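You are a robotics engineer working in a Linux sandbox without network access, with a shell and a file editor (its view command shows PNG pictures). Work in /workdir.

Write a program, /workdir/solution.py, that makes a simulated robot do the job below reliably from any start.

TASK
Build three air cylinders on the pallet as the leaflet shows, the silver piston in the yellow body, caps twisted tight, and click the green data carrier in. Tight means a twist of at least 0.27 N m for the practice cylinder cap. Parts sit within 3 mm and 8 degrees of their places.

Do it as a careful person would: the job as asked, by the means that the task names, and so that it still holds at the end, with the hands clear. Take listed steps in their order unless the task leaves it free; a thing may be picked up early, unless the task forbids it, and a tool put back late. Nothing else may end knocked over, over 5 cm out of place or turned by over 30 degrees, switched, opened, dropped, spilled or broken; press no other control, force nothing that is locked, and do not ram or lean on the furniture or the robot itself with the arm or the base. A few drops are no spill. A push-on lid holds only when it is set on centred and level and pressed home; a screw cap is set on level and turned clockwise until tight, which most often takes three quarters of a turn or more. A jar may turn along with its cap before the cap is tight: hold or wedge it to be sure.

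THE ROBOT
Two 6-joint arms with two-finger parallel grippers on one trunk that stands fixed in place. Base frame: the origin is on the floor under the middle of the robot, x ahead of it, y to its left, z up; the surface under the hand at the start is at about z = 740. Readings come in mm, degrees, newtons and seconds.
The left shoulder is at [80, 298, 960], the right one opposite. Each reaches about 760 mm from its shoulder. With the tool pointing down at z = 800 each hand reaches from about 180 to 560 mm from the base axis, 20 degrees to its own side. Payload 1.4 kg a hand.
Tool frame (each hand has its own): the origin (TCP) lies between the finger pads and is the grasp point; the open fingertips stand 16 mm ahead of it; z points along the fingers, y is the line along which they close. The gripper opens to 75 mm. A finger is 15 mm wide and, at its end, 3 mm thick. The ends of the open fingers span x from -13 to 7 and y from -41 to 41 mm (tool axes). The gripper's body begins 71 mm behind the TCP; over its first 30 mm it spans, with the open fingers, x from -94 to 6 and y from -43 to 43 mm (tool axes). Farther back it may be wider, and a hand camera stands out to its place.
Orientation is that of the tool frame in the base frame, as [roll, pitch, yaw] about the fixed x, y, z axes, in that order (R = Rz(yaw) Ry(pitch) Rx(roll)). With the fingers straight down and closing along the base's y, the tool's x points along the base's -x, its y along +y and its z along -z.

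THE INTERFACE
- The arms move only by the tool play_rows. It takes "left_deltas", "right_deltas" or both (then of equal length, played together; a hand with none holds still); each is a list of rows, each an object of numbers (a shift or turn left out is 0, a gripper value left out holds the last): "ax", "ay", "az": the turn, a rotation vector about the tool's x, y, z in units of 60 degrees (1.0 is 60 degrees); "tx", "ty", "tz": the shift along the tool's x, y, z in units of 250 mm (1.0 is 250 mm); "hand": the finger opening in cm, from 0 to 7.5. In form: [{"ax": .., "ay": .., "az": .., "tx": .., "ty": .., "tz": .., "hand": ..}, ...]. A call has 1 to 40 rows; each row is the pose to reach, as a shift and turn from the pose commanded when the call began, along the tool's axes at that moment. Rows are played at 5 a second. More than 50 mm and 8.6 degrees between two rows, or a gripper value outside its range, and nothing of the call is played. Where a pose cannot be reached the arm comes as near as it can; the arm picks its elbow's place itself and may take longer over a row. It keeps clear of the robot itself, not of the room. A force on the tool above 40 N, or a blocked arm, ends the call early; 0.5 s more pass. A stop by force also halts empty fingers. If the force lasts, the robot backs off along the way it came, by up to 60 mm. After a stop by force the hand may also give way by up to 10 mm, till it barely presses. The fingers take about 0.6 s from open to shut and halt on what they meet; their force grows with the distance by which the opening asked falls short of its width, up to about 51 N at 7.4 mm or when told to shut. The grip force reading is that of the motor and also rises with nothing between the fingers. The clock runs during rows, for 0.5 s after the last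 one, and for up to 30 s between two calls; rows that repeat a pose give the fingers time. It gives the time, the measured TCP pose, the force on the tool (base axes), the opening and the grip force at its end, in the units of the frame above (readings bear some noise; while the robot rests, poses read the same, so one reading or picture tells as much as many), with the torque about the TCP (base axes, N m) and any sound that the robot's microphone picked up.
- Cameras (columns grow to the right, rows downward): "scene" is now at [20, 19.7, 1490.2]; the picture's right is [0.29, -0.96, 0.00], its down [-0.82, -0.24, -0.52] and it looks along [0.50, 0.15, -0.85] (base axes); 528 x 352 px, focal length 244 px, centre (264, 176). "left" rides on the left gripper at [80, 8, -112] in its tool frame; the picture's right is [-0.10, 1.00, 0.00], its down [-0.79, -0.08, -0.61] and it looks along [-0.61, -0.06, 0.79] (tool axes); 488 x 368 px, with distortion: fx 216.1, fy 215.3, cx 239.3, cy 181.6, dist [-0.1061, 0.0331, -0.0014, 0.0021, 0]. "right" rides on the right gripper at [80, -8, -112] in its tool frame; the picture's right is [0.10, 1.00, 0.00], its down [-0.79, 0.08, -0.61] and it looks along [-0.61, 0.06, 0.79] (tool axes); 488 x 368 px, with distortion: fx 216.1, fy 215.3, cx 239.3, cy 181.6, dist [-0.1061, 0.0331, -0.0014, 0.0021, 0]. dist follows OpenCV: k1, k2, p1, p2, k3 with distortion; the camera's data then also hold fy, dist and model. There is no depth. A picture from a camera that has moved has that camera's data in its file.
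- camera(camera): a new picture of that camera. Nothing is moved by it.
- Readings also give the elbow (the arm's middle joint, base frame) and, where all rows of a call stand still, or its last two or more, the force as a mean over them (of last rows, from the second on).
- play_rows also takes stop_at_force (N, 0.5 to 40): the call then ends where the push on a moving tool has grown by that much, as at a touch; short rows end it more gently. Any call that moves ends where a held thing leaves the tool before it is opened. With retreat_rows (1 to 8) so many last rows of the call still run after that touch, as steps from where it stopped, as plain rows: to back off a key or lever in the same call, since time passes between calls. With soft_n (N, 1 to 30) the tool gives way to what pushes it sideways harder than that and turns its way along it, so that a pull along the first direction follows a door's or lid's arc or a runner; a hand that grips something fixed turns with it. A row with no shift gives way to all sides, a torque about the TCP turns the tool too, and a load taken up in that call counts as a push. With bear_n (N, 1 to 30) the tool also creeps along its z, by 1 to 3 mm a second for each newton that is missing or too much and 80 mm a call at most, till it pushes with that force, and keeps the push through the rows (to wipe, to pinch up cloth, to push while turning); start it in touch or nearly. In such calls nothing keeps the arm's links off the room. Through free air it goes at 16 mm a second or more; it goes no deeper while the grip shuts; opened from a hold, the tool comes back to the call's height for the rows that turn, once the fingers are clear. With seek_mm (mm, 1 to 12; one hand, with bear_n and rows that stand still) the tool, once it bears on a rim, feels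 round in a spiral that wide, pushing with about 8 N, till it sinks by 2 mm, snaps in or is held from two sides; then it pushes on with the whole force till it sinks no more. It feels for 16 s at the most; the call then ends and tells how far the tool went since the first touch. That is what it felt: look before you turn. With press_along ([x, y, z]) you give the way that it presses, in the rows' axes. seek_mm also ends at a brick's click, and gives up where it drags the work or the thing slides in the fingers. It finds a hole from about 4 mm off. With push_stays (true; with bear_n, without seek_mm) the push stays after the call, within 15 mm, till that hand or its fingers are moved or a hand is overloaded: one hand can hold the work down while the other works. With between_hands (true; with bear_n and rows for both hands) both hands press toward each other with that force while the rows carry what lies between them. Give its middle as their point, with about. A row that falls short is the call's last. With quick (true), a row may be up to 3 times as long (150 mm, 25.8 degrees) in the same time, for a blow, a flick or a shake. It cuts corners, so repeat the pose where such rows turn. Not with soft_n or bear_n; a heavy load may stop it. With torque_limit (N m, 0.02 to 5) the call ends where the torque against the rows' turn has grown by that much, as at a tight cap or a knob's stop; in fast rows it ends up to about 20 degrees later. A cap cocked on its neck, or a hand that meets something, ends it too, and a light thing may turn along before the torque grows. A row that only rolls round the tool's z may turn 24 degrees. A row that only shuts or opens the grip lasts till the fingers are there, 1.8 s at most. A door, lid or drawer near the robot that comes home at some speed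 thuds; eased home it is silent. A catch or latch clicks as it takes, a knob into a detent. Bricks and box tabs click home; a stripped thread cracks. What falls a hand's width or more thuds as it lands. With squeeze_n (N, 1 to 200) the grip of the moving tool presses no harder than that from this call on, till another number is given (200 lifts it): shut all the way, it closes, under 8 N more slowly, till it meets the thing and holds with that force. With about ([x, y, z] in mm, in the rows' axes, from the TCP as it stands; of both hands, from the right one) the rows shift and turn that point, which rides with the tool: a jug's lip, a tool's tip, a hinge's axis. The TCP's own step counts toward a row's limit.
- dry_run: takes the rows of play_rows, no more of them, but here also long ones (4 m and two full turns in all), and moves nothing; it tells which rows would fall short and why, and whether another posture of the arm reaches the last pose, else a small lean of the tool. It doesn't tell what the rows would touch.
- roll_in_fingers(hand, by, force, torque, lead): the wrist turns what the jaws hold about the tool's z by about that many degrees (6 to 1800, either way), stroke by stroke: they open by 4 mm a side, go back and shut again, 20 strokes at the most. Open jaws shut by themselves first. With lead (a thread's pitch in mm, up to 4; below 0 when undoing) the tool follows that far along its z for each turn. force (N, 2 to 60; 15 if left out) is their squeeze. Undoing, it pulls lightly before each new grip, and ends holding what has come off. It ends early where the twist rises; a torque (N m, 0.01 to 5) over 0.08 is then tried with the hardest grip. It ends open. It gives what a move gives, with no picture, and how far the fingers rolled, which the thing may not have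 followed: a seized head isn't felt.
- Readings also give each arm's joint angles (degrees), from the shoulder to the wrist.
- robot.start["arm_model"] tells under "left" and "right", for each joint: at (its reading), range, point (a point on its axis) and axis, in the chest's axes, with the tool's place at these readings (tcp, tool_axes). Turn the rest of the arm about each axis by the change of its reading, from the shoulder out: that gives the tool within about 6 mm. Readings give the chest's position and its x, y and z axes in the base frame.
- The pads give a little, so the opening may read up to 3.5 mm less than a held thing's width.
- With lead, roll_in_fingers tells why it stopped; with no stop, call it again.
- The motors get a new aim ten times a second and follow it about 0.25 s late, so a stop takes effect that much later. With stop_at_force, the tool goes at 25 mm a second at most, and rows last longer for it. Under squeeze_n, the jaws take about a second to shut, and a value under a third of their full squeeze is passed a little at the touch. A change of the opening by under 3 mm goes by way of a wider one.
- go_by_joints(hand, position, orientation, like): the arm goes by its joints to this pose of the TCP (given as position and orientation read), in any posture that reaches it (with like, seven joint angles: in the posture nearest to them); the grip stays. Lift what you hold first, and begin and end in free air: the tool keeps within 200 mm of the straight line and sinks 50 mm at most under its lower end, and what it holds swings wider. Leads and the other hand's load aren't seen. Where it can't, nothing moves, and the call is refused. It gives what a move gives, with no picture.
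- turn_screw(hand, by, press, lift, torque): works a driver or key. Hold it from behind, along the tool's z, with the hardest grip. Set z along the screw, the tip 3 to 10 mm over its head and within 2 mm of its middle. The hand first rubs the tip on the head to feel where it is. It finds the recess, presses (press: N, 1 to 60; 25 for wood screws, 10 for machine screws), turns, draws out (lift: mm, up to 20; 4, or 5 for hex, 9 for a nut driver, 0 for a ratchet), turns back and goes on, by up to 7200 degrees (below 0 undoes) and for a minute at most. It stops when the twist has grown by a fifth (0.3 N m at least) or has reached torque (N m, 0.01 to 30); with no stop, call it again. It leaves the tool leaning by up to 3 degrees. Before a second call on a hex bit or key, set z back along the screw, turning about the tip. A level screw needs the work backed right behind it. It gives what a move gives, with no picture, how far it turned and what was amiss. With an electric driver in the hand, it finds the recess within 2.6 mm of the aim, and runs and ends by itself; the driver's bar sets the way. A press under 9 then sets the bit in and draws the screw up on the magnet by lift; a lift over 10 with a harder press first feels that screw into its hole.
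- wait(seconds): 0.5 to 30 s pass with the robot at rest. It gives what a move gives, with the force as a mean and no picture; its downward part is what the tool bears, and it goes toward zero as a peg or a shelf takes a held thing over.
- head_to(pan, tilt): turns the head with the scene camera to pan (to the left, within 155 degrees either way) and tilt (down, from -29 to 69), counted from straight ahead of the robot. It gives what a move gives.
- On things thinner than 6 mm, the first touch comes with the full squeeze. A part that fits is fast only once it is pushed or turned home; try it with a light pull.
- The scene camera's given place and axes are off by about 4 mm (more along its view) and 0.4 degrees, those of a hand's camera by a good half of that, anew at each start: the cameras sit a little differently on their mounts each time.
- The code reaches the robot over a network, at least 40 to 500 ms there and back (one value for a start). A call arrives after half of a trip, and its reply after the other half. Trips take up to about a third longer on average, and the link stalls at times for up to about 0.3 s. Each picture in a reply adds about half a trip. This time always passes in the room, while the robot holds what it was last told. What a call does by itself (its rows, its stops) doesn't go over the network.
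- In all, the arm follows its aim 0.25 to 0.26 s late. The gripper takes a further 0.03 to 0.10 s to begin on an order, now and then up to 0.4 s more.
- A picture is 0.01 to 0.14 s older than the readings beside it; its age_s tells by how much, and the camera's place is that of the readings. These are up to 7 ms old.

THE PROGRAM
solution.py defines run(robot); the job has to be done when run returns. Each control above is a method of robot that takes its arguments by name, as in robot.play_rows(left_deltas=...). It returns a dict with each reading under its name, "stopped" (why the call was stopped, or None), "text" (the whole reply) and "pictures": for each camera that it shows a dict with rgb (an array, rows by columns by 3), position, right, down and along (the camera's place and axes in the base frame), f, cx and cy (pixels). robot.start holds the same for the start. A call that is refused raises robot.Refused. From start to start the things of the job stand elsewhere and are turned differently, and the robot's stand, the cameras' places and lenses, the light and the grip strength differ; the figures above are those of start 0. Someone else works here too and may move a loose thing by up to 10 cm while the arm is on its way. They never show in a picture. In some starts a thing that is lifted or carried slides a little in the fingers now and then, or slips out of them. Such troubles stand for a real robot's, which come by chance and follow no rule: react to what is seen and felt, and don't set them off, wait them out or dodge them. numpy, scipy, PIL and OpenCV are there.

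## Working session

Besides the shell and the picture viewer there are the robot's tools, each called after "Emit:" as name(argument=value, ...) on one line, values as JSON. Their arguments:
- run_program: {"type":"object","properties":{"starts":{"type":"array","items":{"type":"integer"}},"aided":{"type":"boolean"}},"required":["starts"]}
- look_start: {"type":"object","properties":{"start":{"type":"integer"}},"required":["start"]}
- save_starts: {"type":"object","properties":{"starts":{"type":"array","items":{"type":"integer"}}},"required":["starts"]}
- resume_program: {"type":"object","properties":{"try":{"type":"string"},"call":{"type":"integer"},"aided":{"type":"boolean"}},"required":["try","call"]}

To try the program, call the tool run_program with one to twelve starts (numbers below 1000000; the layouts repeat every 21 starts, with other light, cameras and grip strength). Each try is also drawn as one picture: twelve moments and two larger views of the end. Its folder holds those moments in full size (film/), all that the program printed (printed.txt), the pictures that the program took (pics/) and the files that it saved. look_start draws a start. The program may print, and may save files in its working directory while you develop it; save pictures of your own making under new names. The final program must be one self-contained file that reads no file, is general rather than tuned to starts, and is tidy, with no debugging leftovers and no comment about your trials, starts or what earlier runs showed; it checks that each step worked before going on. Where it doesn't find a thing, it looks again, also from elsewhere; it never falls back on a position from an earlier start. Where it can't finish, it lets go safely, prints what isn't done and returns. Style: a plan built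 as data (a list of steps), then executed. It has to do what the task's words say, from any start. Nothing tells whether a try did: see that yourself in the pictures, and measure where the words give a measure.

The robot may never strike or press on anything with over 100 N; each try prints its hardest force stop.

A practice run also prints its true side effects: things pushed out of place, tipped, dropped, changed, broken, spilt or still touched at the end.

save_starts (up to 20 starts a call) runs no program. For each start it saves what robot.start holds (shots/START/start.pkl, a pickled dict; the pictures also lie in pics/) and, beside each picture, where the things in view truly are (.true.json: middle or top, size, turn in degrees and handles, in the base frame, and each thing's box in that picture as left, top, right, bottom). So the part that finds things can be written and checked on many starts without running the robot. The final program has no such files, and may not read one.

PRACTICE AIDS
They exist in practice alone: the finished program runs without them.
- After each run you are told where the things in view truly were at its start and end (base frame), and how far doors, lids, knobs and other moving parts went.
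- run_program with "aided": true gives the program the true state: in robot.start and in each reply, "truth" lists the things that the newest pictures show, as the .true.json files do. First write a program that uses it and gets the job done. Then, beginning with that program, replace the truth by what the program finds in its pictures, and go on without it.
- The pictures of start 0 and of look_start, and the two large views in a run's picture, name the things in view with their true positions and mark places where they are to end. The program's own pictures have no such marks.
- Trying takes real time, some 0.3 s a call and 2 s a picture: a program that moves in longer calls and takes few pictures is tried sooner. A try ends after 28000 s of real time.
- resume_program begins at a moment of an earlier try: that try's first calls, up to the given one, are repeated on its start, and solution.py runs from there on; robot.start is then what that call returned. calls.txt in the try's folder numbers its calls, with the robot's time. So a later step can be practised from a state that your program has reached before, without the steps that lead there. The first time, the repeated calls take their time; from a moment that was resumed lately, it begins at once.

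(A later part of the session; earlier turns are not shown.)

Emit:
run_program(starts=[69,70,72,73,74,75,76,77,78,79], aided=true)

```text
start 69: the program ran to its end; ended at 1327 s after 948 calls; force stops 0; side effects: practice spring white is still touched; picture: runs/032_start69/film.png
truly, at the start (base frame, mm): practice pallet middle [532.0, 77.0, 754.0], turned 4.0 degrees; red practice cylinder body middle [509.0, 191.0, 755.0], turned 12.0 degrees; black practice piston middle [442.0, -163.0, 754.0], turned 178.0 degrees; practice spring middle [430.0, -99.0, 750.0], turned 91.0 degrees; yellow practice cylinder body middle [616.0, 495.0, 755.0], turned 13.0 degrees; practice spring middle [443.0, -250.0, 750.0], turned 69.0 degrees; white practice cylinder body middle [417.0, 254.0, 755.0], turned -3.0 degrees; black practice piston middle [418.0, -123.0, 754.0], turned -20.0 degrees; practice spring middle [433.0, -294.0, 750.0], turned -1.0 degrees; practice cylinder cap middle [602.0, 411.0, 768.0], turned -90.0 degrees; practice cylinder cap middle [602.0, 335.0, 768.0], turned -90.0 degrees; practice cylinder cap middle [602.0, 259.0, 768.0], turned -90.0 degrees; data carrier middle [674.0, -214.0, 750.0], turned 75.0 degrees; cylinder shell board middle [560.0, 335.0, 753.0], turned -90.0 degrees
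truly, at the end (base frame, mm): practice pallet middle [532.0, 77.0, 754.0], turned 4.0 degrees; red practice cylinder body middle [457.0, 85.0, 777.0], turned 40.0 degrees; practice spring middle [532.0, 91.0, 781.0], turned 169.0 degrees; yellow practice cylinder body middle [532.0, 91.0, 777.0], turned -32.0 degrees; silver practice piston middle [531.0, 90.0, 779.0], turned -32.0 degrees; white practice cylinder body middle [606.0, 96.0, 777.0], turned -16.0 degrees; black practice piston middle [606.0, 96.0, 779.0], turned 50.0 degrees; practice spring middle [613.0, 101.0, 849.0], turned 22.0 degrees; practice cylinder cap middle [602.0, 411.0, 768.0], turned -90.0 degrees; practice cylinder cap middle [602.0, 335.0, 768.0], turned -90.0 degrees; practice cylinder cap middle [602.0, 259.0, 768.0], turned -90.0 degrees; air cylinder leaflet middle [812.0, 70.0, 873.0], turned -95.0 degrees; cylinder shell board middle [560.0, 335.0, 753.0], turned -90.0 degrees; piston and spring board middle [560.0, -155.0, 747.0], turned -90.0 degrees
drop_in spring white - the spring does not come over its seat
drop_in spring white - the spring does not come over its seat
drop_in spring white - the spring does not come over its seat
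drop_in spring white - the spring does not come over its seat
calls 949 pictures 164 cpu 117

start 70: the program ran to its end; ended at 838 s after 598 calls; force stops 0; side effects: practice piston red is still touched; picture: runs/032_start70/film.png
truly, at the start (base frame, mm): practice pallet middle [370.0, 96.0, 754.0], turned 177.0 degrees; red practice cylinder body middle [366.0, 298.0, 755.0], turned 46.0 degrees; black practice piston middle [616.0, 50.0, 754.0], turned -87.0 degrees; practice spring middle [378.0, -106.0, 750.0], turned 88.0 degrees; yellow practice cylinder body middle [648.0, 431.0, 755.0], turned -134.0 degrees; silver practice piston middle [515.0, 69.0, 754.0], turned 172.0 degrees; white practice cylinder body middle [595.0, 528.0, 755.0], turned -100.0 degrees; black practice piston middle [401.0, -148.0, 754.0], turned -48.0 degrees; practice spring middle [419.0, -41.0, 750.0], turned 151.0 degrees; practice cylinder cap middle [554.0, 452.0, 768.0], turned -91.0 degrees; practice cylinder cap middle [553.0, 376.0, 768.0], turned -91.0 degrees; practice cylinder cap middle [551.0, 300.0, 768.0], turned -91.0 degrees; data carrier middle [563.0, 130.0, 750.0], turned -112.0 degrees; piston and spring board middle [510.0, -105.0, 747.0], turned -90.0 degrees; cylinder shell board middle [511.0, 377.0, 753.0], turned -91.0 degrees
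truly, at the end (base frame, mm): practice pallet middle [370.0, 96.0, 754.0], turned 177.0 degrees; red practice cylinder body middle [443.0, 77.0, 777.0], turned 15.0 degrees; black practice piston middle [-9.0, -107.0, 887.0], turned -132.0 degrees; practice spring middle [378.0, -106.0, 750.0], turned 88.0 degrees; yellow practice cylinder body middle [369.0, 82.0, 777.0], turned 178.0 degrees; silver practice piston middle [369.0, 81.0, 779.0], turned 160.0 degrees; practice spring middle [613.0, 198.0, 750.0], turned -172.0 degrees; white practice cylinder body middle [295.0, 85.0, 777.0], turned 177.0 degrees; black practice piston middle [442.0, 77.0, 779.0], turned -30.0 degrees; practice spring middle [419.0, -41.0, 750.0], turned 151.0 degrees; practice cylinder cap middle [554.0, 452.0, 768.0], turned -91.0 degrees; practice cylinder cap middle [553.0, 376.0, 768.0], turned -91.0 degrees; practice cylinder cap middle [551.0, 300.0, 768.0], turned -91.0 degrees; data carrier middle [563.0, 130.0, 750.0], turned -112.0 degrees; piston and spring board middle [510.0, -105.0, 747.0], turned -90.0 degrees
drop_in black piston white - the black piston does not come over its seat
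drop_in black piston white - the black piston does not come over its seat
drop_in black piston white - the white body does not show
drop_in black piston white - the white body does not show
calls 599 pictures 134 cpu 177

start 72: the program ran to its end; ended at 693 s after 387 calls; force stops 0; side effects: none; picture: runs/032_start72/film.png
truly, at the start (base frame, mm): practice pallet middle [419.0, 70.0, 754.0], turned 2.0 degrees; red practice cylinder body middle [650.0, 338.0, 755.0], turned 4.0 degrees; black practice piston middle [413.0, -269.0, 754.0], turned 46.0 degrees; practice spring middle [378.0, -34.0, 750.0], turned -33.0 degrees; yellow practice cylinder body middle [379.0, 232.0, 755.0], turned -159.0 degrees; silver practice piston middle [632.0, -158.0, 754.0], turned -6.0 degrees; practice spring middle [612.0, -195.0, 750.0], turned 4.0 degrees; white practice cylinder body middle [597.0, 163.0, 755.0], turned 91.0 degrees; black practice piston middle [612.0, -57.0, 754.0], turned -90.0 degrees; practice cylinder cap middle [560.0, 410.0, 768.0], turned -89.0 degrees; practice cylinder cap middle [561.0, 334.0, 768.0], turned -89.0 degrees; practice cylinder cap middle [562.0, 258.0, 768.0], turned -89.0 degrees; data carrier middle [391.0, -74.0, 750.0], turned 168.0 degrees; piston and spring board middle [510.0, -155.0, 747.0], turned -90.0 degrees; cylinder shell board middle [519.0, 333.0, 753.0], turned -89.0 degrees
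truly, at the end (base frame, mm): practice pallet middle [419.0, 70.0, 754.0], turned 2.0 degrees; red practice cylinder body middle [343.0, 81.0, 777.0], turned -46.0 degrees; yellow practice cylinder body middle [417.0, 84.0, 777.0], turned -179.0 degrees; silver practice piston middle [632.0, -158.0, 754.0], turned -6.0 degrees; practice spring middle [612.0, -195.0, 750.0], turned 4.0 degrees; white practice cylinder body middle [491.0, 87.0, 777.0], turned 79.0 degrees; black practice piston middle [612.0, -57.0, 754.0], turned -90.0 degrees; practice cylinder cap middle [560.0, 410.0, 768.0], turned -89.0 degrees; practice cylinder cap middle [561.0, 334.0, 768.0], turned -89.0 degrees; practice cylinder cap middle [562.0, 258.0, 768.0], turned -89.0 degrees; data carrier middle [391.0, -74.0, 750.0], turned 168.0 degrees; piston and spring board middle [510.0, -155.0, 747.0], turned -90.0 degrees; air cylinder leaflet middle [740.0, 85.0, 873.0], turned -90.0 degrees; cylinder shell board middle [519.0, 333.0, 753.0], turned -89.0 degrees
drop_in silver piston yellow - the right arm stopped in row 4 (right hand): the arm was blocked; the commanded pose is now the measured one
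drop_in silver piston yellow - the silver piston is not where it was
drop_in silver piston yellow - the fingers shut to 19 mm, which is not the part's width
drop_in silver piston yellow - the right arm stopped in row 3 (right hand): the arm was blocked; the commanded pose is now the measured one
calls 388 pictures 99 cpu 142

start 73: the program ran to its end; ended at 1678 s after 1116 calls; force stops 0; side effects: kit carrier is still touched; picture: runs/032_start73/film.png
truly, at the start (base frame, mm): practice pallet middle [490.0, 137.0, 754.0], turned -96.0 degrees; red practice cylinder body middle [370.0, 250.0, 755.0], turned 58.0 degrees; black practice piston middle [449.0, -258.0, 754.0], turned 142.0 degrees; practice spring middle [372.0, -189.0, 750.0], turned 148.0 degrees; yellow practice cylinder body middle [411.0, 545.0, 755.0], turned -164.0 degrees; silver practice piston middle [404.0, -95.0, 754.0], turned -96.0 degrees; white practice cylinder body middle [404.0, 376.0, 755.0], turned 132.0 degrees; black practice piston middle [609.0, -192.0, 754.0], turned 5.0 degrees; practice spring middle [363.0, -52.0, 750.0], turned -7.0 degrees; practice cylinder cap middle [558.0, 495.0, 768.0], turned -90.0 degrees; practice cylinder cap middle [558.0, 419.0, 768.0], turned -90.0 degrees; practice cylinder cap middle [558.0, 343.0, 768.0], turned -90.0 degrees; piston and spring board middle [510.0, -105.0, 747.0], turned -90.0 degrees; cylinder shell board middle [516.0, 419.0, 753.0], turned -90.0 degrees
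truly, at the end (base frame, mm): practice pallet middle [489.0, 137.0, 754.0], turned -96.0 degrees; red practice cylinder body middle [510.0, 209.0, 777.0], turned 53.0 degrees; yellow practice cylinder body middle [503.0, 135.0, 777.0], turned 162.0 degrees; white practice cylinder body middle [495.0, 62.0, 777.0], turned 102.0 degrees; practice cylinder cap middle [495.0, 62.0, 791.0], turned 129.0 degrees; practice cylinder cap middle [503.0, 135.0, 791.0], turned 146.0 degrees; practice cylinder cap middle [510.0, 209.0, 791.0], turned 135.0 degrees; data carrier middle [441.0, 145.0, 844.0], turned 120.0 degrees; piston and spring board middle [510.0, -105.0, 747.0], turned -90.0 degrees; cylinder shell board middle [516.0, 419.0, 753.0], turned -90.0 degrees; air cylinder leaflet middle [782.0, 150.0, 873.0], turned -87.0 degrees
drop_in spring white - the spring is not where it was
click_carrier - the carrier does not click
click_carrier - the carrier does not click
click_carrier - the carrier does not click
click_carrier - the carrier does not click
calls 1117 pictures 232 cpu 139

start 74: the program ran to its end; ended at 1168 s after 958 calls; force stops 0; side effects: none; picture: runs/032_start74/film.png
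truly, at the start (base frame, mm): practice pallet middle [490.0, 185.0, 754.0], turned -90.0 degrees; red practice cylinder body middle [384.0, 449.0, 755.0], turned 10.0 degrees; black practice piston middle [647.0, -86.0, 754.0], turned -40.0 degrees; practice spring middle [606.0, 137.0, 750.0], turned 132.0 degrees; yellow practice cylinder body middle [390.0, 523.0, 755.0], turned -22.0 degrees; silver practice piston middle [517.0, -195.0, 754.0], turned -27.0 degrees; practice spring middle [426.0, -190.0, 750.0], turned 129.0 degrees; white practice cylinder body middle [376.0, 208.0, 755.0], turned 142.0 degrees; black practice piston middle [372.0, 79.0, 754.0], turned -142.0 degrees; practice spring middle [420.0, -11.0, 750.0], turned -11.0 degrees; practice cylinder cap middle [552.0, 511.0, 768.0], turned -90.0 degrees; practice cylinder cap middle [552.0, 435.0, 768.0], turned -90.0 degrees; practice cylinder cap middle [552.0, 359.0, 768.0], turned -90.0 degrees; data carrier middle [599.0, 195.0, 750.0], turned -130.0 degrees; piston and spring board middle [510.0, -55.0, 747.0], turned -90.0 degrees; cylinder shell board middle [510.0, 435.0, 753.0], turned -90.0 degrees
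truly, at the end (base frame, mm): practice pallet middle [490.0, 185.0, 754.0], turned -90.0 degrees; red practice cylinder body middle [503.0, 259.0, 777.0], turned -23.0 degrees; yellow practice cylinder body middle [503.0, 185.0, 777.0], turned -62.0 degrees; white practice cylinder body middle [504.0, 111.0, 777.0], turned 133.0 degrees; black practice piston middle [503.0, 260.0, 779.0], turned -113.0 degrees; practice cylinder cap middle [504.0, 111.0, 791.0], turned 133.0 degrees; practice cylinder cap middle [503.0, 185.0, 791.0], turned 165.0 degrees; practice cylinder cap middle [503.0, 259.0, 791.0], turned 151.0 degrees; data carrier middle [452.0, 185.0, 773.0], turned -137.0 degrees; cylinder shell board middle [510.0, 435.0, 753.0], turned -90.0 degrees
calls 959 pictures 200 cpu 124

start 75: the program ran to its end; ended at 1548 s after 1046 calls; force stops 0; side effects: none; picture: runs/032_start75/film.png
truly, at the start (base frame, mm): practice pallet middle [558.0, 141.0, 754.0], turned -91.0 degrees; red practice cylinder body middle [428.0, 356.0, 755.0], turned -131.0 degrees; black practice piston middle [421.0, -69.0, 754.0], turned -168.0 degrees; practice spring middle [649.0, 45.0, 750.0], turned 123.0 degrees; yellow practice cylinder body middle [412.0, 222.0, 755.0], turned -169.0 degrees; silver practice piston middle [442.0, -181.0, 754.0], turned 15.0 degrees; practice spring middle [424.0, -122.0, 750.0], turned -166.0 degrees; white practice cylinder body middle [579.0, 540.0, 755.0], turned -7.0 degrees; practice spring middle [432.0, 119.0, 750.0], turned 159.0 degrees; practice cylinder cap middle [585.0, 456.0, 768.0], turned -91.0 degrees; practice cylinder cap middle [584.0, 380.0, 768.0], turned -91.0 degrees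; practice cylinder cap middle [583.0, 304.0, 768.0], turned -91.0 degrees; data carrier middle [650.0, -141.0, 750.0], turned 34.0 degrees; cylinder shell board middle [542.0, 381.0, 753.0], turned -91.0 degrees
truly, at the end (base frame, mm): practice pallet middle [558.0, 141.0, 754.0], turned -91.0 degrees; red practice cylinder body middle [572.0, 215.0, 777.0], turned -156.0 degrees; black practice piston middle [571.0, 67.0, 779.0], turned -154.0 degrees; yellow practice cylinder body middle [571.0, 140.0, 777.0], turned -162.0 degrees; white practice cylinder body middle [570.0, 67.0, 777.0], turned -41.0 degrees; data carrier middle [650.0, -141.0, 750.0], turned 34.0 degrees; air cylinder leaflet middle [805.0, 111.0, 873.0], turned -97.0 degrees; piston and spring board middle [560.0, -105.0, 747.0], turned -90.0 degrees; cylinder shell board middle [542.0, 381.0, 753.0], turned -91.0 degrees
drop_in spring white - the spring is not where it was
drop_in spring white - the spring is not where it was
drop_in spring white - the spring is not where it was
drop_in spring white - the spring is not where it was
calls 1047 pictures 269 cpu 217

start 76: the program ran to its end; ended at 1163 s after 927 calls; force stops 0; side effects: none; picture: runs/032_start76/film.png
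truly, at the start (base frame, mm): practice pallet middle [500.0, 175.0, 754.0], turned -91.0 degrees; red practice cylinder body middle [369.0, 228.0, 755.0], turned -23.0 degrees; black practice piston middle [467.0, -210.0, 754.0], turned -47.0 degrees; practice spring middle [424.0, -177.0, 750.0], turned 178.0 degrees; yellow practice cylinder body middle [489.0, 611.0, 755.0], turned -70.0 degrees; silver practice piston middle [383.0, 41.0, 754.0], turned 137.0 degrees; practice spring middle [596.0, 180.0, 750.0], turned 46.0 degrees; white practice cylinder body middle [391.0, 420.0, 755.0], turned 134.0 degrees; black practice piston middle [383.0, 127.0, 754.0], turned 54.0 degrees; practice spring middle [383.0, -158.0, 750.0], turned 115.0 degrees; practice cylinder cap middle [578.0, 530.0, 768.0], turned -89.0 degrees; practice cylinder cap middle [579.0, 454.0, 768.0], turned -89.0 degrees; practice cylinder cap middle [580.0, 378.0, 768.0], turned -89.0 degrees; data carrier middle [613.0, 97.0, 750.0], turned 146.0 degrees; cylinder shell board middle [537.0, 453.0, 753.0], turned -89.0 degrees; piston and spring board middle [537.0, -66.0, 747.0], turned -92.0 degrees
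truly, at the end (base frame, mm): practice pallet middle [500.0, 175.0, 754.0], turned -91.0 degrees; red practice cylinder body middle [514.0, 249.0, 777.0], turned -30.0 degrees; yellow practice cylinder body middle [515.0, 175.0, 777.0], turned -106.0 degrees; white practice cylinder body middle [513.0, 101.0, 777.0], turned 98.0 degrees; practice cylinder cap middle [513.0, 101.0, 791.0], turned 131.0 degrees; practice cylinder cap middle [515.0, 175.0, 791.0], turned 148.0 degrees; practice cylinder cap middle [514.0, 249.0, 791.0], turned 165.0 degrees; data carrier middle [462.0, 176.0, 772.0], turned 133.0 degrees; cylinder shell board middle [537.0, 454.0, 753.0], turned -89.0 degrees
calls 928 pictures 199 cpu 115

start 77: the program ran to its end; ended at 1304 s after 1039 calls; force stops 0; side effects: kit carrier is still touched; picture: runs/032_start77/film.png
truly, at the start (base frame, mm): practice pallet middle [429.0, 49.0, 754.0], turned -2.0 degrees; red practice cylinder body middle [626.0, 495.0, 755.0], turned 67.0 degrees; black practice piston middle [447.0, 176.0, 754.0], turned -80.0 degrees; yellow practice cylinder body middle [559.0, 181.0, 755.0], turned -44.0 degrees; silver practice piston middle [388.0, -272.0, 754.0], turned 167.0 degrees; practice spring middle [458.0, -312.0, 750.0], turned 126.0 degrees; white practice cylinder body middle [380.0, 324.0, 755.0], turned -44.0 degrees; black practice piston middle [408.0, -184.0, 754.0], turned 140.0 degrees; practice spring middle [399.0, -79.0, 750.0], turned -49.0 degrees; practice cylinder cap middle [584.0, 431.0, 768.0], turned -95.0 degrees; practice cylinder cap middle [578.0, 356.0, 768.0], turned -95.0 degrees; practice cylinder cap middle [571.0, 280.0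, 768.0], turned -95.0 degrees; data carrier middle [573.0, 50.0, 750.0], turned 73.0 degrees; piston and spring board middle [533.0, -163.0, 747.0], turned -96.0 degrees; cylinder shell board middle [536.0, 359.0, 753.0], turned -95.0 degrees
truly, at the end (base frame, mm): practice pallet middle [429.0, 49.0, 754.0], turned -2.0 degrees; red practice cylinder body middle [355.0, 65.0, 777.0], turned -6.0 degrees; black practice piston middle [354.0, 65.0, 779.0], turned -97.0 degrees; yellow practice cylinder body middle [429.0, 63.0, 777.0], turned -64.0 degrees; silver practice piston middle [429.0, 63.0, 779.0], turned -157.0 degrees; white practice cylinder body middle [503.0, 61.0, 777.0], turned -84.0 degrees; black practice piston middle [503.0, 62.0, 779.0], turned 159.0 degrees; practice cylinder cap middle [355.0, 65.0, 791.0], turned 124.0 degrees; practice cylinder cap middle [429.0, 63.0, 791.0], turned 122.0 degrees; practice cylinder cap middle [503.0, 61.0, 791.0], turned 144.0 degrees; data carrier middle [416.0, 20.0, 841.0], turned 17.0 degrees; piston and spring board middle [533.0, -163.0, 747.0], turned -96.0 degrees; air cylinder leaflet middle [756.0, 70.0, 873.0], turned -85.0 degrees; cylinder shell board middle [536.0, 359.0, 753.0], turned -95.0 degrees
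set_cap red - the cap rests on the rim
click_carrier - the carrier does not click
click_carrier - the carrier does not click
click_carrier - the carrier does not click
click_carrier - the carrier does not click
calls 1040 pictures 238 cpu 148

start 78: the program ran to its end; ended at 1465 s after 755 calls; force stops 1, the hardest at 40 N; side effects: none; picture: runs/032_start78/film.png
truly, at the start (base frame, mm): practice pallet middle [552.0, 77.0, 754.0], turned 92.0 degrees; red practice cylinder body middle [534.0, 484.0, 755.0], turned -176.0 degrees; black practice piston middle [383.0, -279.0, 754.0], turned 126.0 degrees; practice spring middle [384.0, -167.0, 750.0], turned -91.0 degrees; yellow practice cylinder body middle [375.0, 213.0, 755.0], turned -24.0 degrees; silver practice piston middle [396.0, -35.0, 754.0], turned -11.0 degrees; practice spring middle [443.0, 124.0, 750.0], turned -107.0 degrees; white practice cylinder body middle [656.0, 353.0, 755.0], turned -133.0 degrees; black practice piston middle [604.0, -79.0, 754.0], turned 134.0 degrees; practice spring middle [407.0, -93.0, 750.0], turned 107.0 degrees; practice cylinder cap middle [566.0, 406.0, 768.0], turned -89.0 degrees; practice cylinder cap middle [567.0, 330.0, 768.0], turned -89.0 degrees; practice cylinder cap middle [569.0, 254.0, 768.0], turned -89.0 degrees; data carrier middle [443.0, 39.0, 750.0], turned -81.0 degrees; piston and spring board middle [510.0, -155.0, 747.0], turned -90.0 degrees; cylinder shell board middle [525.0, 330.0, 753.0], turned -89.0 degrees
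truly, at the end (base frame, mm): practice pallet middle [552.0, 77.0, 754.0], turned 92.0 degrees; red practice cylinder body middle [540.0, 2.0, 777.0], turned 99.0 degrees; black practice piston middle [656.0, -106.0, 748.0], turned -110.0 degrees; practice spring middle [413.0, -158.0, 750.0], turned -94.0 degrees; yellow practice cylinder body middle [537.0, 77.0, 777.0], turned -38.0 degrees; silver practice piston middle [537.0, 76.0, 779.0], turned 2.0 degrees; practice spring middle [540.0, 1.0, 781.0], turned -112.0 degrees; white practice cylinder body middle [407.0, -222.0, 764.0], turned 65.0 degrees; black practice piston middle [540.0, 3.0, 779.0], turned 161.0 degrees; practice spring middle [538.0, 76.0, 781.0], turned 91.0 degrees; practice cylinder cap middle [566.0, 406.0, 768.0], turned -89.0 degrees; practice cylinder cap middle [567.0, 330.0, 768.0], turned -89.0 degrees; practice cylinder cap middle [569.0, 254.0, 768.0], turned -89.0 degrees; data carrier middle [443.0, 39.0, 750.0], turned -81.0 degrees; piston and spring board middle [510.0, -155.0, 747.0], turned -90.0 degrees; cylinder shell board middle [525.0, 330.0, 753.0], turned -89.0 degrees
drop_in spring red - the spring is not where it was
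drop_in spring white - the right arm stopped in row 4 (right hand): the force on the tool passed its limit at 40 N (the readings are from after the stop); the commanded pose is now the measured one
drop_in spring white - no spring could be taken
drop_in spring white - no spring could be taken
drop_in spring white - no spring could be taken
calls 756 pictures 167 cpu 159

start 79: the program ran to its end; ended at 854 s after 472 calls; force stops 0; side effects: practice spring red is still touched; picture: runs/032_start79/film.png
truly, at the start (base frame, mm): practice pallet middle [437.0, 35.0, 754.0], turned 5.0 degrees; red practice cylinder body middle [445.0, 484.0, 755.0], turned 110.0 degrees; black practice piston middle [621.0, -168.0, 754.0], turned -173.0 degrees; practice spring middle [589.0, -17.0, 750.0], turned 121.0 degrees; yellow practice cylinder body middle [640.0, 371.0, 755.0], turned 117.0 degrees; silver practice piston middle [439.0, -301.0, 754.0], turned -125.0 degrees; practice spring middle [389.0, -81.0, 750.0], turned 133.0 degrees; white practice cylinder body middle [379.0, 211.0, 755.0], turned -15.0 degrees; black practice piston middle [495.0, 158.0, 754.0], turned 57.0 degrees; practice cylinder cap middle [552.0, 411.0, 768.0], turned -90.0 degrees; practice cylinder cap middle [552.0, 335.0, 768.0], turned -90.0 degrees; practice cylinder cap middle [552.0, 259.0, 768.0], turned -90.0 degrees; piston and spring board middle [510.0, -155.0, 747.0], turned -90.0 degrees; cylinder shell board middle [510.0, 335.0, 753.0], turned -90.0 degrees
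truly, at the end (base frame, mm): practice pallet middle [437.0, 35.0, 754.0], turned 5.0 degrees; red practice cylinder body middle [365.0, 40.0, 782.0], turned 22.0 degrees; black practice piston middle [509.0, 56.0, 779.0], turned -153.0 degrees; practice spring middle [481.0, -9.0, 866.0], turned 128.0 degrees; yellow practice cylinder body middle [436.0, 50.0, 777.0], turned 74.0 degrees; silver practice piston middle [436.0, 49.0, 779.0], turned -83.0 degrees; white practice cylinder body middle [509.0, 55.0, 777.0], turned -27.0 degrees; black practice piston middle [364.0, 41.0, 784.0], turned 48.0 degrees; practice cylinder cap middle [552.0, 411.0, 768.0], turned -90.0 degrees; practice cylinder cap middle [552.0, 335.0, 768.0], turned -90.0 degrees; practice cylinder cap middle [552.0, 259.0, 768.0], turned -90.0 degrees; data carrier middle [571.0, 144.0, 750.0], turned -125.0 degrees; piston and spring board middle [510.0, -155.0, 747.0], turned -90.0 degrees; air cylinder leaflet middle [745.0, 92.0, 873.0], turned -97.0 degrees; cylinder shell board middle [510.0, 335.0, 753.0], turned -90.0 degrees
drop_in spring red - the red body does not show
drop_in spring red - the red body does not show
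drop_in spring red - the red body does not show
drop_in spring red - the red body does not show
calls 473 pictures 121 cpu 129
```

```bash
cd /workdir; grep -h "sink" runs/032*/trace.txt | grep -v "body\|cyl\|cap" | awk '{$1=$1};1' | cut -c1-90 | sed 's/sink //; s/at rim//' | sort -k2,3 -s | head -90; grep -h pinch runs/032*/trace.txt | awk '{print int($3)}' | sort | uniq -c
```

```text
#233 black piston  [0.9 0.7] from 6.9 to [-1.1 1. -5.2]
#384 black piston  [ 0.8 -0.3] from 7.6 to [-0.7 -0.4 -5.7]
#217 black piston  [ 0.4 -0.2] from 9.0 to [-1.7 -0.3 -6.6]
#207 black piston  [1.3 1. ] from 6.4 to [-2.7 0.4 -9.5]
#294 black piston  [-0.1 -0.3] from 5.7 to [ -2.6 0.1 -11. ]
#383 black piston  [0. 0.6] from 8.8 to [-2.2 0.9 -8.9]
#223 black piston  [ 0.5 -0.1] from 6.4 to [-1.8 -0.3 -5.8]
#322 black piston  [0.3 0.6] from 8.5 to [-1.8 1. -7.1]
#228 black piston  [ 0. -0.4] from 8.0 to [ -3. -0.6 -10.1]
#312 black piston  [ 0.5 -0.4] from 8.1 to [-1.5 -0.3 -7.2]
#216 black piston  [0.1 0.5] from 7.6 to [-3.3 0.5 -9.5]
#295 black piston  [0.9 0.1] from 5.5 to [-1.4 -0.2 -8. ]
#194 black piston  [0.3 0.1] from 6.5 to [-3.1 -0.2 -9.4]
#320 black piston  [0.5 0.1] from 5.5 to [-2.6 0.1 -7.6]
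#236 black piston  [1.1 0.2] from 3.5 to [-0.9 0.2 -6. ]
#320 black piston  [ 1.1 -0.3] from 6.0 to [ 7.2 -0.1 0.5]
#362 black piston  [2.4 0.6] from 4.6 to [ -1.7 0.5 -11.4]
#200 black piston  [-0.2 0. ] from 7.8 to [-3.2 0.1 -7.8]
#293 black piston  [0.7 0.7] from 9.2 to [-1.4 0.6 -6.4]
#1001 carrier  [ 0.6 -0.3] from 6.1 to [ 0.3 -0. -2. ]
#917 carrier  [ 0.2 -0.3] from 3.4 to [ 0.4 -0.6 -0.2]
#936 carrier  [ 0. -0.3] from 4.4 to [ 0.5 -0.3 -0.4]
#1011 carrier  [ 0.5 -0.1] from 5.0 to [ 1.1 -1. 0.9]
#1031 carrier  [ 0.4 -0.3] from 6.7 to [ 0.6 -0.3 1.2]
#1108 carrier  [-0.1 0.1] from 4.1 to [-1. 0.1 -1.7]
#949 carrier  [0.1 0.3] from 4.2 to [-0.4 -0.3 -0.4]
#983 carrier  [0.2 0.2] from 4.1 to [ 0. 0.4 -0.4]
#1081 carrier  [0.3 0.4] from 4.5 to [0.5 0.5 0.2]
#911 carrier  [0.3 0.1] from 7.9 to [ 0.3 -0.2 0.6]
#294 silver piston  [0.4 0.7] from 5.8 to [-1. 0.5 -3.8]
#306 silver piston  [2. 0.1] from 8.1 to [-0.2 0.1 -4.3]
#319 silver piston  [-0.2 -0.3] from 8.3 to [-1. -0.6 -2.6]
#265 silver piston  [ 0.7 -0.3] from 9.3 to [ -2.6 0. -10.8]
#347 silver piston  [0.4 0. ] from 7.0 to [-2.2 0.1 -7.2]
#273 silver piston  [ 0.7 -0.5] from 7.9 to [-2.1 -0.3 -8.4]
#262 silver piston  [ 0.5 -0. ] from 6.6 to [-2.7 -0.1 -9.8]
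#258 silver piston  [ 0.5 -0.1] from 8.2 to [-1.9 -0.2 -6.2]
#232 silver piston  [ 0.2 -0.6] from 8.9 to [-0.9 -0.6 -2.9]
#279 silver piston  [1.2 0.1] from 3.0 to [-1.3 0.4 -6.7]
#272 silver piston  [0.4 0.5] from 5.7 to [-2. 0.5 -7.2]
#237 silver piston  [0.6 0.3] from 9.0 to [-2.5 0.5 -9. ]
#597 spring  [ 0.9 -0.9] from 8.7 to [ 3.9 -1. 7.2]
#424 spring  [ 0.7 -0.1] from 8.8 to [ 2.5 -0. 4.7]
#430 spring  [ 1.4 -0.5] from 9.3 to [ 3.8 -0.5 5. ]
#476 spring  [ 0.1 -0.3] from 10.5 to [-1.3 -0.2 -6.9]
#378 spring  [ 0.6 -0.3] from 11.5 to [ 3.1 -0.2 4.7]
#440 spring  [ 0.1 -1.1] from 9.4 to [-2.4 -1. -7.3]
#504 spring  [ 0.6 -0.5] from 7.6 to [-1.9 -0.9 -7.1]
#351 spring  [ 0.2 -0.5] from 9.3 to [-1.3 -0.5 -6.1]
#346 spring  [ 0.2 -1.2] from 8.0 to [-3.1 -0.7 -8.7]
#403 spring  [ 0.9 -0.2] from 8.8 to [ 5.5 -0.4 4.5]
#476 spring  [ 0.7 -0.8] from 9.6 to [ 3.5 -0.7 4.4]
#484 spring  [ 1. -0.6] from 8.9 to [ 0.4 -0.7 -3.3]
#426 spring  [ 0.5 -0. ] from 10.1 to [-1.3 -0.3 -3.8]
#423 spring  [ 0.3 -0.3] from 11.6 to [-1.5 -0.3 -7. ]
#481 spring  [ 0.4 -0.3] from 10.3 to [ 2.5 -0.4 4.7]
#668 spring  [-0.1 -0.3] from 9.2 to [-0.5 -0.2 -1.9]
#355 spring  [-0.1 0.3] from 11.8 to [-2.3 0.5 -7.4]
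#603 spring  [-0.2 -0.7] from 9.5 to [ 2.7 -1.1 7.1]
#417 spring  [-0.2 0.3] from 10.4 to [-1.2 0.3 -5.1]
#397 spring  [-0.3 -0.4] from 9.4 to [-1.2 -0.5 -4.3]
#465 spring  [-0.3 -0.1] from 7.9 to [-2.2 -0.1 -4.9]
#489 spring  [-0.4 -0.5] from 10.7 to [-0.9 -0.4 -3. ]
#424 spring  [-0.6 -0.1] from 9.3 to [2.8 0.1 6. ]
#497 spring  [-0.9 -0.2] from 11.8 to [-3. -0.4 -8.3]
#439 spring  [0. 0.4] from 9.2 to [2. 0.4 4.9]
#591 spring  [0.2 0. ] from 12.3 to [2.8 0.1 7. ]
#404 spring  [0.2 0.2] from 12.4 to [4. 0.3 6.3]
#487 spring  [0.3 1. ] from 10.7 to [2.3 1.2 5.6]
#527 spring  [0.5 0.3] from 10.4 to [-0.7 0.6 -6.4]
#393 spring  [0.5 0.1] from 9.1 to [ 2.5 -0. 4.4]
#427 spring  [0.6 1.2] from 9.5 to [5.7 1.6 4.8]
#411 spring  [0.6 0.2] from 8.1 to [4.3 0.2 6.3]
#452 spring  [0.6 0.7] from 7.3 to [-0.2 0.6 -3.8]
#390 spring  [1. 0.1] from 9.6 to [-1.7 -0.1 -7.6]
#463 spring  [1.2 0.1] from 9.4 to [6.7 0.4 4.9]
#386 spring  [1.4 0.3] from 11.2 to [3.2 0.2 4.3]
#491 spring  [1.6 0.1] from 8.8 to [ 4. -0.1 4.9]
     45 0
      3 19
```

```bash
cd /workdir; f(){ echo "== $1"; sed -n "/$2/,\$p" runs/032_start$1/trace.txt | grep -v "NOT tracked cap\|NOT tracked carrier" | head -$3 | cut -c1-190; }; f 69 "drop_in spring white cpu" 9; f 70 "drop_in black piston white cpu" 16; f 72 "drop_in silver" 18; f 79 "drop_in black piston red" 34
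```

```text
== 69
#621 drop_in spring white cpu 89
  #626 take spring [ 432.2 -291.8  750. ] r yaw+1 tilt40 c7.2 lean 0
  #637   held [ 7.2 -0.  23.7] w 19.1 q0.77 n220 s2 [0.7 0.2 0.2] true [432.0, -293.0] z[808.0, 829.0] tilt 0 yaw -1.0 est-true [-0.2  2.3 -1. ]
  #641 carry_to right yaw 36 tilt 40
  #668   sink spring at rim [-0.1 -0.3] from 9.2 to [-0.5 -0.2 -1.9]
drop_in spring white - the spring does not come over its seat
#723 drop_in spring white cpu 94
  #725   SLID spring [10.7 -0.1  8.2] q0.65 n31 s11 [  0.9 -13.5   0. ] true [613.0, 103.0] z[836.0, 861.0] tilt 11 yaw 23.0 est-true [ -2.7   2.6 -12.1]
  #725 carry_to right yaw 36 tilt 39
== 70
#272 drop_in black piston white cpu 67
  #276 take black piston [617.1  53.8 753.5] l yaw-39 tilt35 c5.6 lean 0
  #289   held [10.9 -0.1 28.9] w 8.4 none true [612.0, 51.0] z[800.0, 828.0] tilt 2 yaw -87.0 est-true [ 2.4  3.7 -0.6]
  #294 carry_to left yaw -42 tilt 35
drop_in black piston white - the black piston does not come over its seat
#348 drop_in black piston white cpu 70
  #351 carry_to left yaw -42 tilt 36
drop_in black piston white - the black piston does not come over its seat
#404 look_around cpu 74
  #458 survey [('spring', (377, -103), 2.8), ('spring', (420, -39), 0.9), ('carrier', (563, 133), 0.9), ('spring', (612, 199), 0.5, 'LYING'), ('spring', (701, -40), 0.2, 'LYING'), ('spring',
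#458 drop_in black piston white cpu 113
  #462 NOT tracked white body  none true [295.0, 85.0] z[762.0, 792.0] tilt 0 yaw 177.0 est-true [ 0.9  2.6 -0. ]
  #479 NOT tracked white body  none true [295.0, 85.0] z[762.0, 792.0] tilt 0 yaw 177.0 est-true [1.4 2.8 0. ]
  #496 NOT tracked white body  none true [295.0, 85.0] z[762.0, 792.0] tilt 0 yaw 177.0 est-true [ 1.   2.3 -0. ]
  #513 NOT tracked white body  none true [295.0, 85.0] z[762.0, 792.0] tilt 0 yaw 177.0 est-true [1.5 3.1 0. ]
drop_in black piston white - the white body does not show
== 72
#226 drop_in silver piston yellow cpu 83
drop_in silver piston yellow - the right arm stopped in row 4 (right hand): the arm was blocked; the commanded pose is now the measured one
#251 drop_in silver piston yellow cpu 94
  #253 NOT tracked spring  q0.41 n40 s13 [-10.8   3.1  10. ] true [612.0, -195.0] z[740.0, 760.0] tilt 0 yaw 4.0 est-true [-25.1  -1.4  14. ]
  #253 NOT tracked black piston  q0.49 n44 s13 [-1.1  4.9 14.2] true [612.0, -57.0] z[740.0, 768.0] tilt 0 yaw -90.0 est-true [-25.3 -33.   13.5]
  #254 take silver piston [ 610.6 -164.   753.5] r yaw-1 tilt30 c6.5 lean 0
  #256 NOT tracked silver piston  q0.23 n52 s4 [1.3 0.5 0.9] true [632.0, -158.0] z[740.0, 768.0] tilt 0 yaw -6.0 est-true [-21.4  -6.   -0.5]
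drop_in silver piston yellow - the silver piston is not where it was
#260 look_around cpu 98
  #312 survey [('cap', (563, 336), 7.8), ('cap', (561, 411), 7.1), ('cap', (565, 258), 7.1), ('carrier', (394, -74), 5.1), ('spring', (615, -195), 4.7), ('spring', (580, -284), 4.2), ('black
#312 drop_in silver piston yellow cpu 120
  #315 NOT tracked spring  none true [612.0, -195.0] z[740.0, 760.0] tilt 0 yaw 4.0 est-true [2.7 0.1 0. ]
  #315 NOT tracked black piston  none true [612.0, -57.0] z[740.0, 768.0] tilt 0 yaw -90.0 est-true [ 2.5 -0.9 -0.5]
  #320 NOT tracked spring  q0.57 n22 s29 [-18.5  11.5   6.3] true [612.0, -195.0] z[740.0, 760.0] tilt 0 yaw 4.0 est-true [-34.2  45.5  14. ]
  #323 NOT tracked spring  none true [612.0, -195.0] z[740.0, 760.0] tilt 0 yaw 4.0 est-true [ 2.5 -0.6  0. ]
  #323 NOT tracked black piston  none true [612.0, -57.0] z[740.0, 768.0] tilt 0 yaw -90.0 est-true [ 2.5 -0.9 -0.5]
  #324 take silver piston [384.9 -32.3 747.8] r yaw+30 tilt10 c3.5 lean 105
  #330 NOT tracked silver piston  q0.40 n36 s1 [-0.1  0.3  0.2] true [632.0, -158.0] z[740.0, 768.0] tilt 0 yaw -6.0 est-true [-246.8  125.4   -6.2]
== 79
#164 drop_in black piston red cpu 53
  #169 NOT tracked spring  none true [588.0, -293.0] z[740.0, 760.0] tilt 0 yaw 158.0 est-true [ -0.2 274.2   0. ]
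  #170 take black piston [495.9 156.8 753.5] l yaw-18 tilt5 c0.2 lean 0
  #190   held [-3.3 -0.  27.7] w 8.5 q0.88 n90 s4 [ 0.6  0.6 -1. ] true [492.0, 159.0] z[806.0, 834.0] tilt 1 yaw 57.0 est-true [ 0.7 -0.7 -0.6]
  #194 carry_to left yaw -40 tilt 4
  #200   sink black piston at rim [-0.2  0. ] from 7.8 to [-3.2  0.1 -7.8]
  #204   pinch 0.0
#207 drop_in silver piston yellow cpu 57
  #211 NOT tracked black piston  none true [621.0, -168.0] z[740.0, 768.0] tilt 0 yaw -173.0 est-true [-2.7 -0.3 -0.5]
  #211 NOT tracked spring  none true [389.0, -81.0] z[740.0, 760.0] tilt 0 yaw 133.0 est-true [ 0.2 -0.4  0. ]
  #212 take silver piston [ 438.4 -301.5  753.5] r yaw-0 tilt5 c0.1 lean 0
  #225   held [ 0.6 -0.  32.6] w 8.2 q0.91 n214 s0 [-0.1  0.3 -0. ] true [438.0, -301.0] z[805.0, 833.0] tilt 1 yaw -126.0 est-true [-0.5 -0.3 -0.6]
  #229 carry_to right yaw 43 tilt 3
  #237   sink silver piston at rim [0.6 0.3] from 9.0 to [-2.5  0.5 -9. ]
  #245   pinch 0.3
#248 drop_in black piston white cpu 62
  #252 NOT tracked spring  none true [588.0, -293.0] z[740.0, 760.0] tilt 0 yaw 158.0 est-true [-0.8 -0.7  0. ]
  #253 take black piston [ 620.1 -169.7  753.5] r yaw+13 tilt30 c2.7 lean 0
  #267   held [ 8.7  0.  30.6] w 8.5 q0.90 n50 s1 [-0.   0.1 -0.6] true [618.0, -168.0] z[801.0, 829.0] tilt 1 yaw -174.0 est-true [ 0.6 -1.4 -0.4]
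  #272 carry_to right yaw 38 tilt 29
  #293   sink black piston at rim [0.7 0.7] from 9.2 to [-1.4  0.6 -6.4]
  #297   pinch 0.0
#300 drop_in spring red cpu 66
  #304 take spring [588.4 -19.7 750. ] r yaw+28 tilt30 c4.6 lean 0
  #323   held [ 7.3  0.  25.1] w 19.1 q0.78 n26 s4 [ 0.  -1.3  0.4] true [586.0, -20.0] z[802.0, 823.0] tilt 1 yaw 121.0 est-true [ 0.3 -2.  -0.7]
  #327 find_fixture shell board True [507.7 329.5 740. ]
  #327 NOT tracked red body  q0.29 n140 s1 [-2.1  0.9  0.3] true [365.0, 40.0] z[760.0, 804.0] tilt 13 yaw 22.0 est-true [-3.3  2.3 -5.1]
  #333 NOT tracked red body  q0.27 n138 s4 [-2.1  0.7  1.7] true [365.0, 40.0] z[760.0, 804.0] tilt 13 yaw 22.0 est-true [-2.9  2.  -5. ]
  #339 NOT tracked red body  q0.28 n138 s5 [-2.3  0.9  2.3] true [365.0, 40.0] z[760.0, 804.0] tilt 13 yaw 22.0 est-true [-3.2  1.9 -5. ]
  #345 NOT tracked red body  q0.30 n140 s6 [-3.8  3.1  2.9] true [365.0, 40.0] z[760.0, 804.0] tilt 13 yaw 22.0 est-true [-3.1  1.8 -5. ]
drop_in spring red - the red body does not show
#348 drop_in spring red cpu 84
  #351 NOT tracked red body  q0.28 n138 s3 [-2.2  0.7  1.5] true [365.0, 40.0] z[760.0, 804.0] tilt 13 yaw 22.0 est-true [-2.8  2.2 -5. ]
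  #357 NOT tracked red body  q0.29 n138 s16 [-3.4  1.7  5.5] true [365.0, 40.0] z[760.0, 804.0] tilt 13 yaw 22.0 est-true [-2.8  2.2 -5. ]
```

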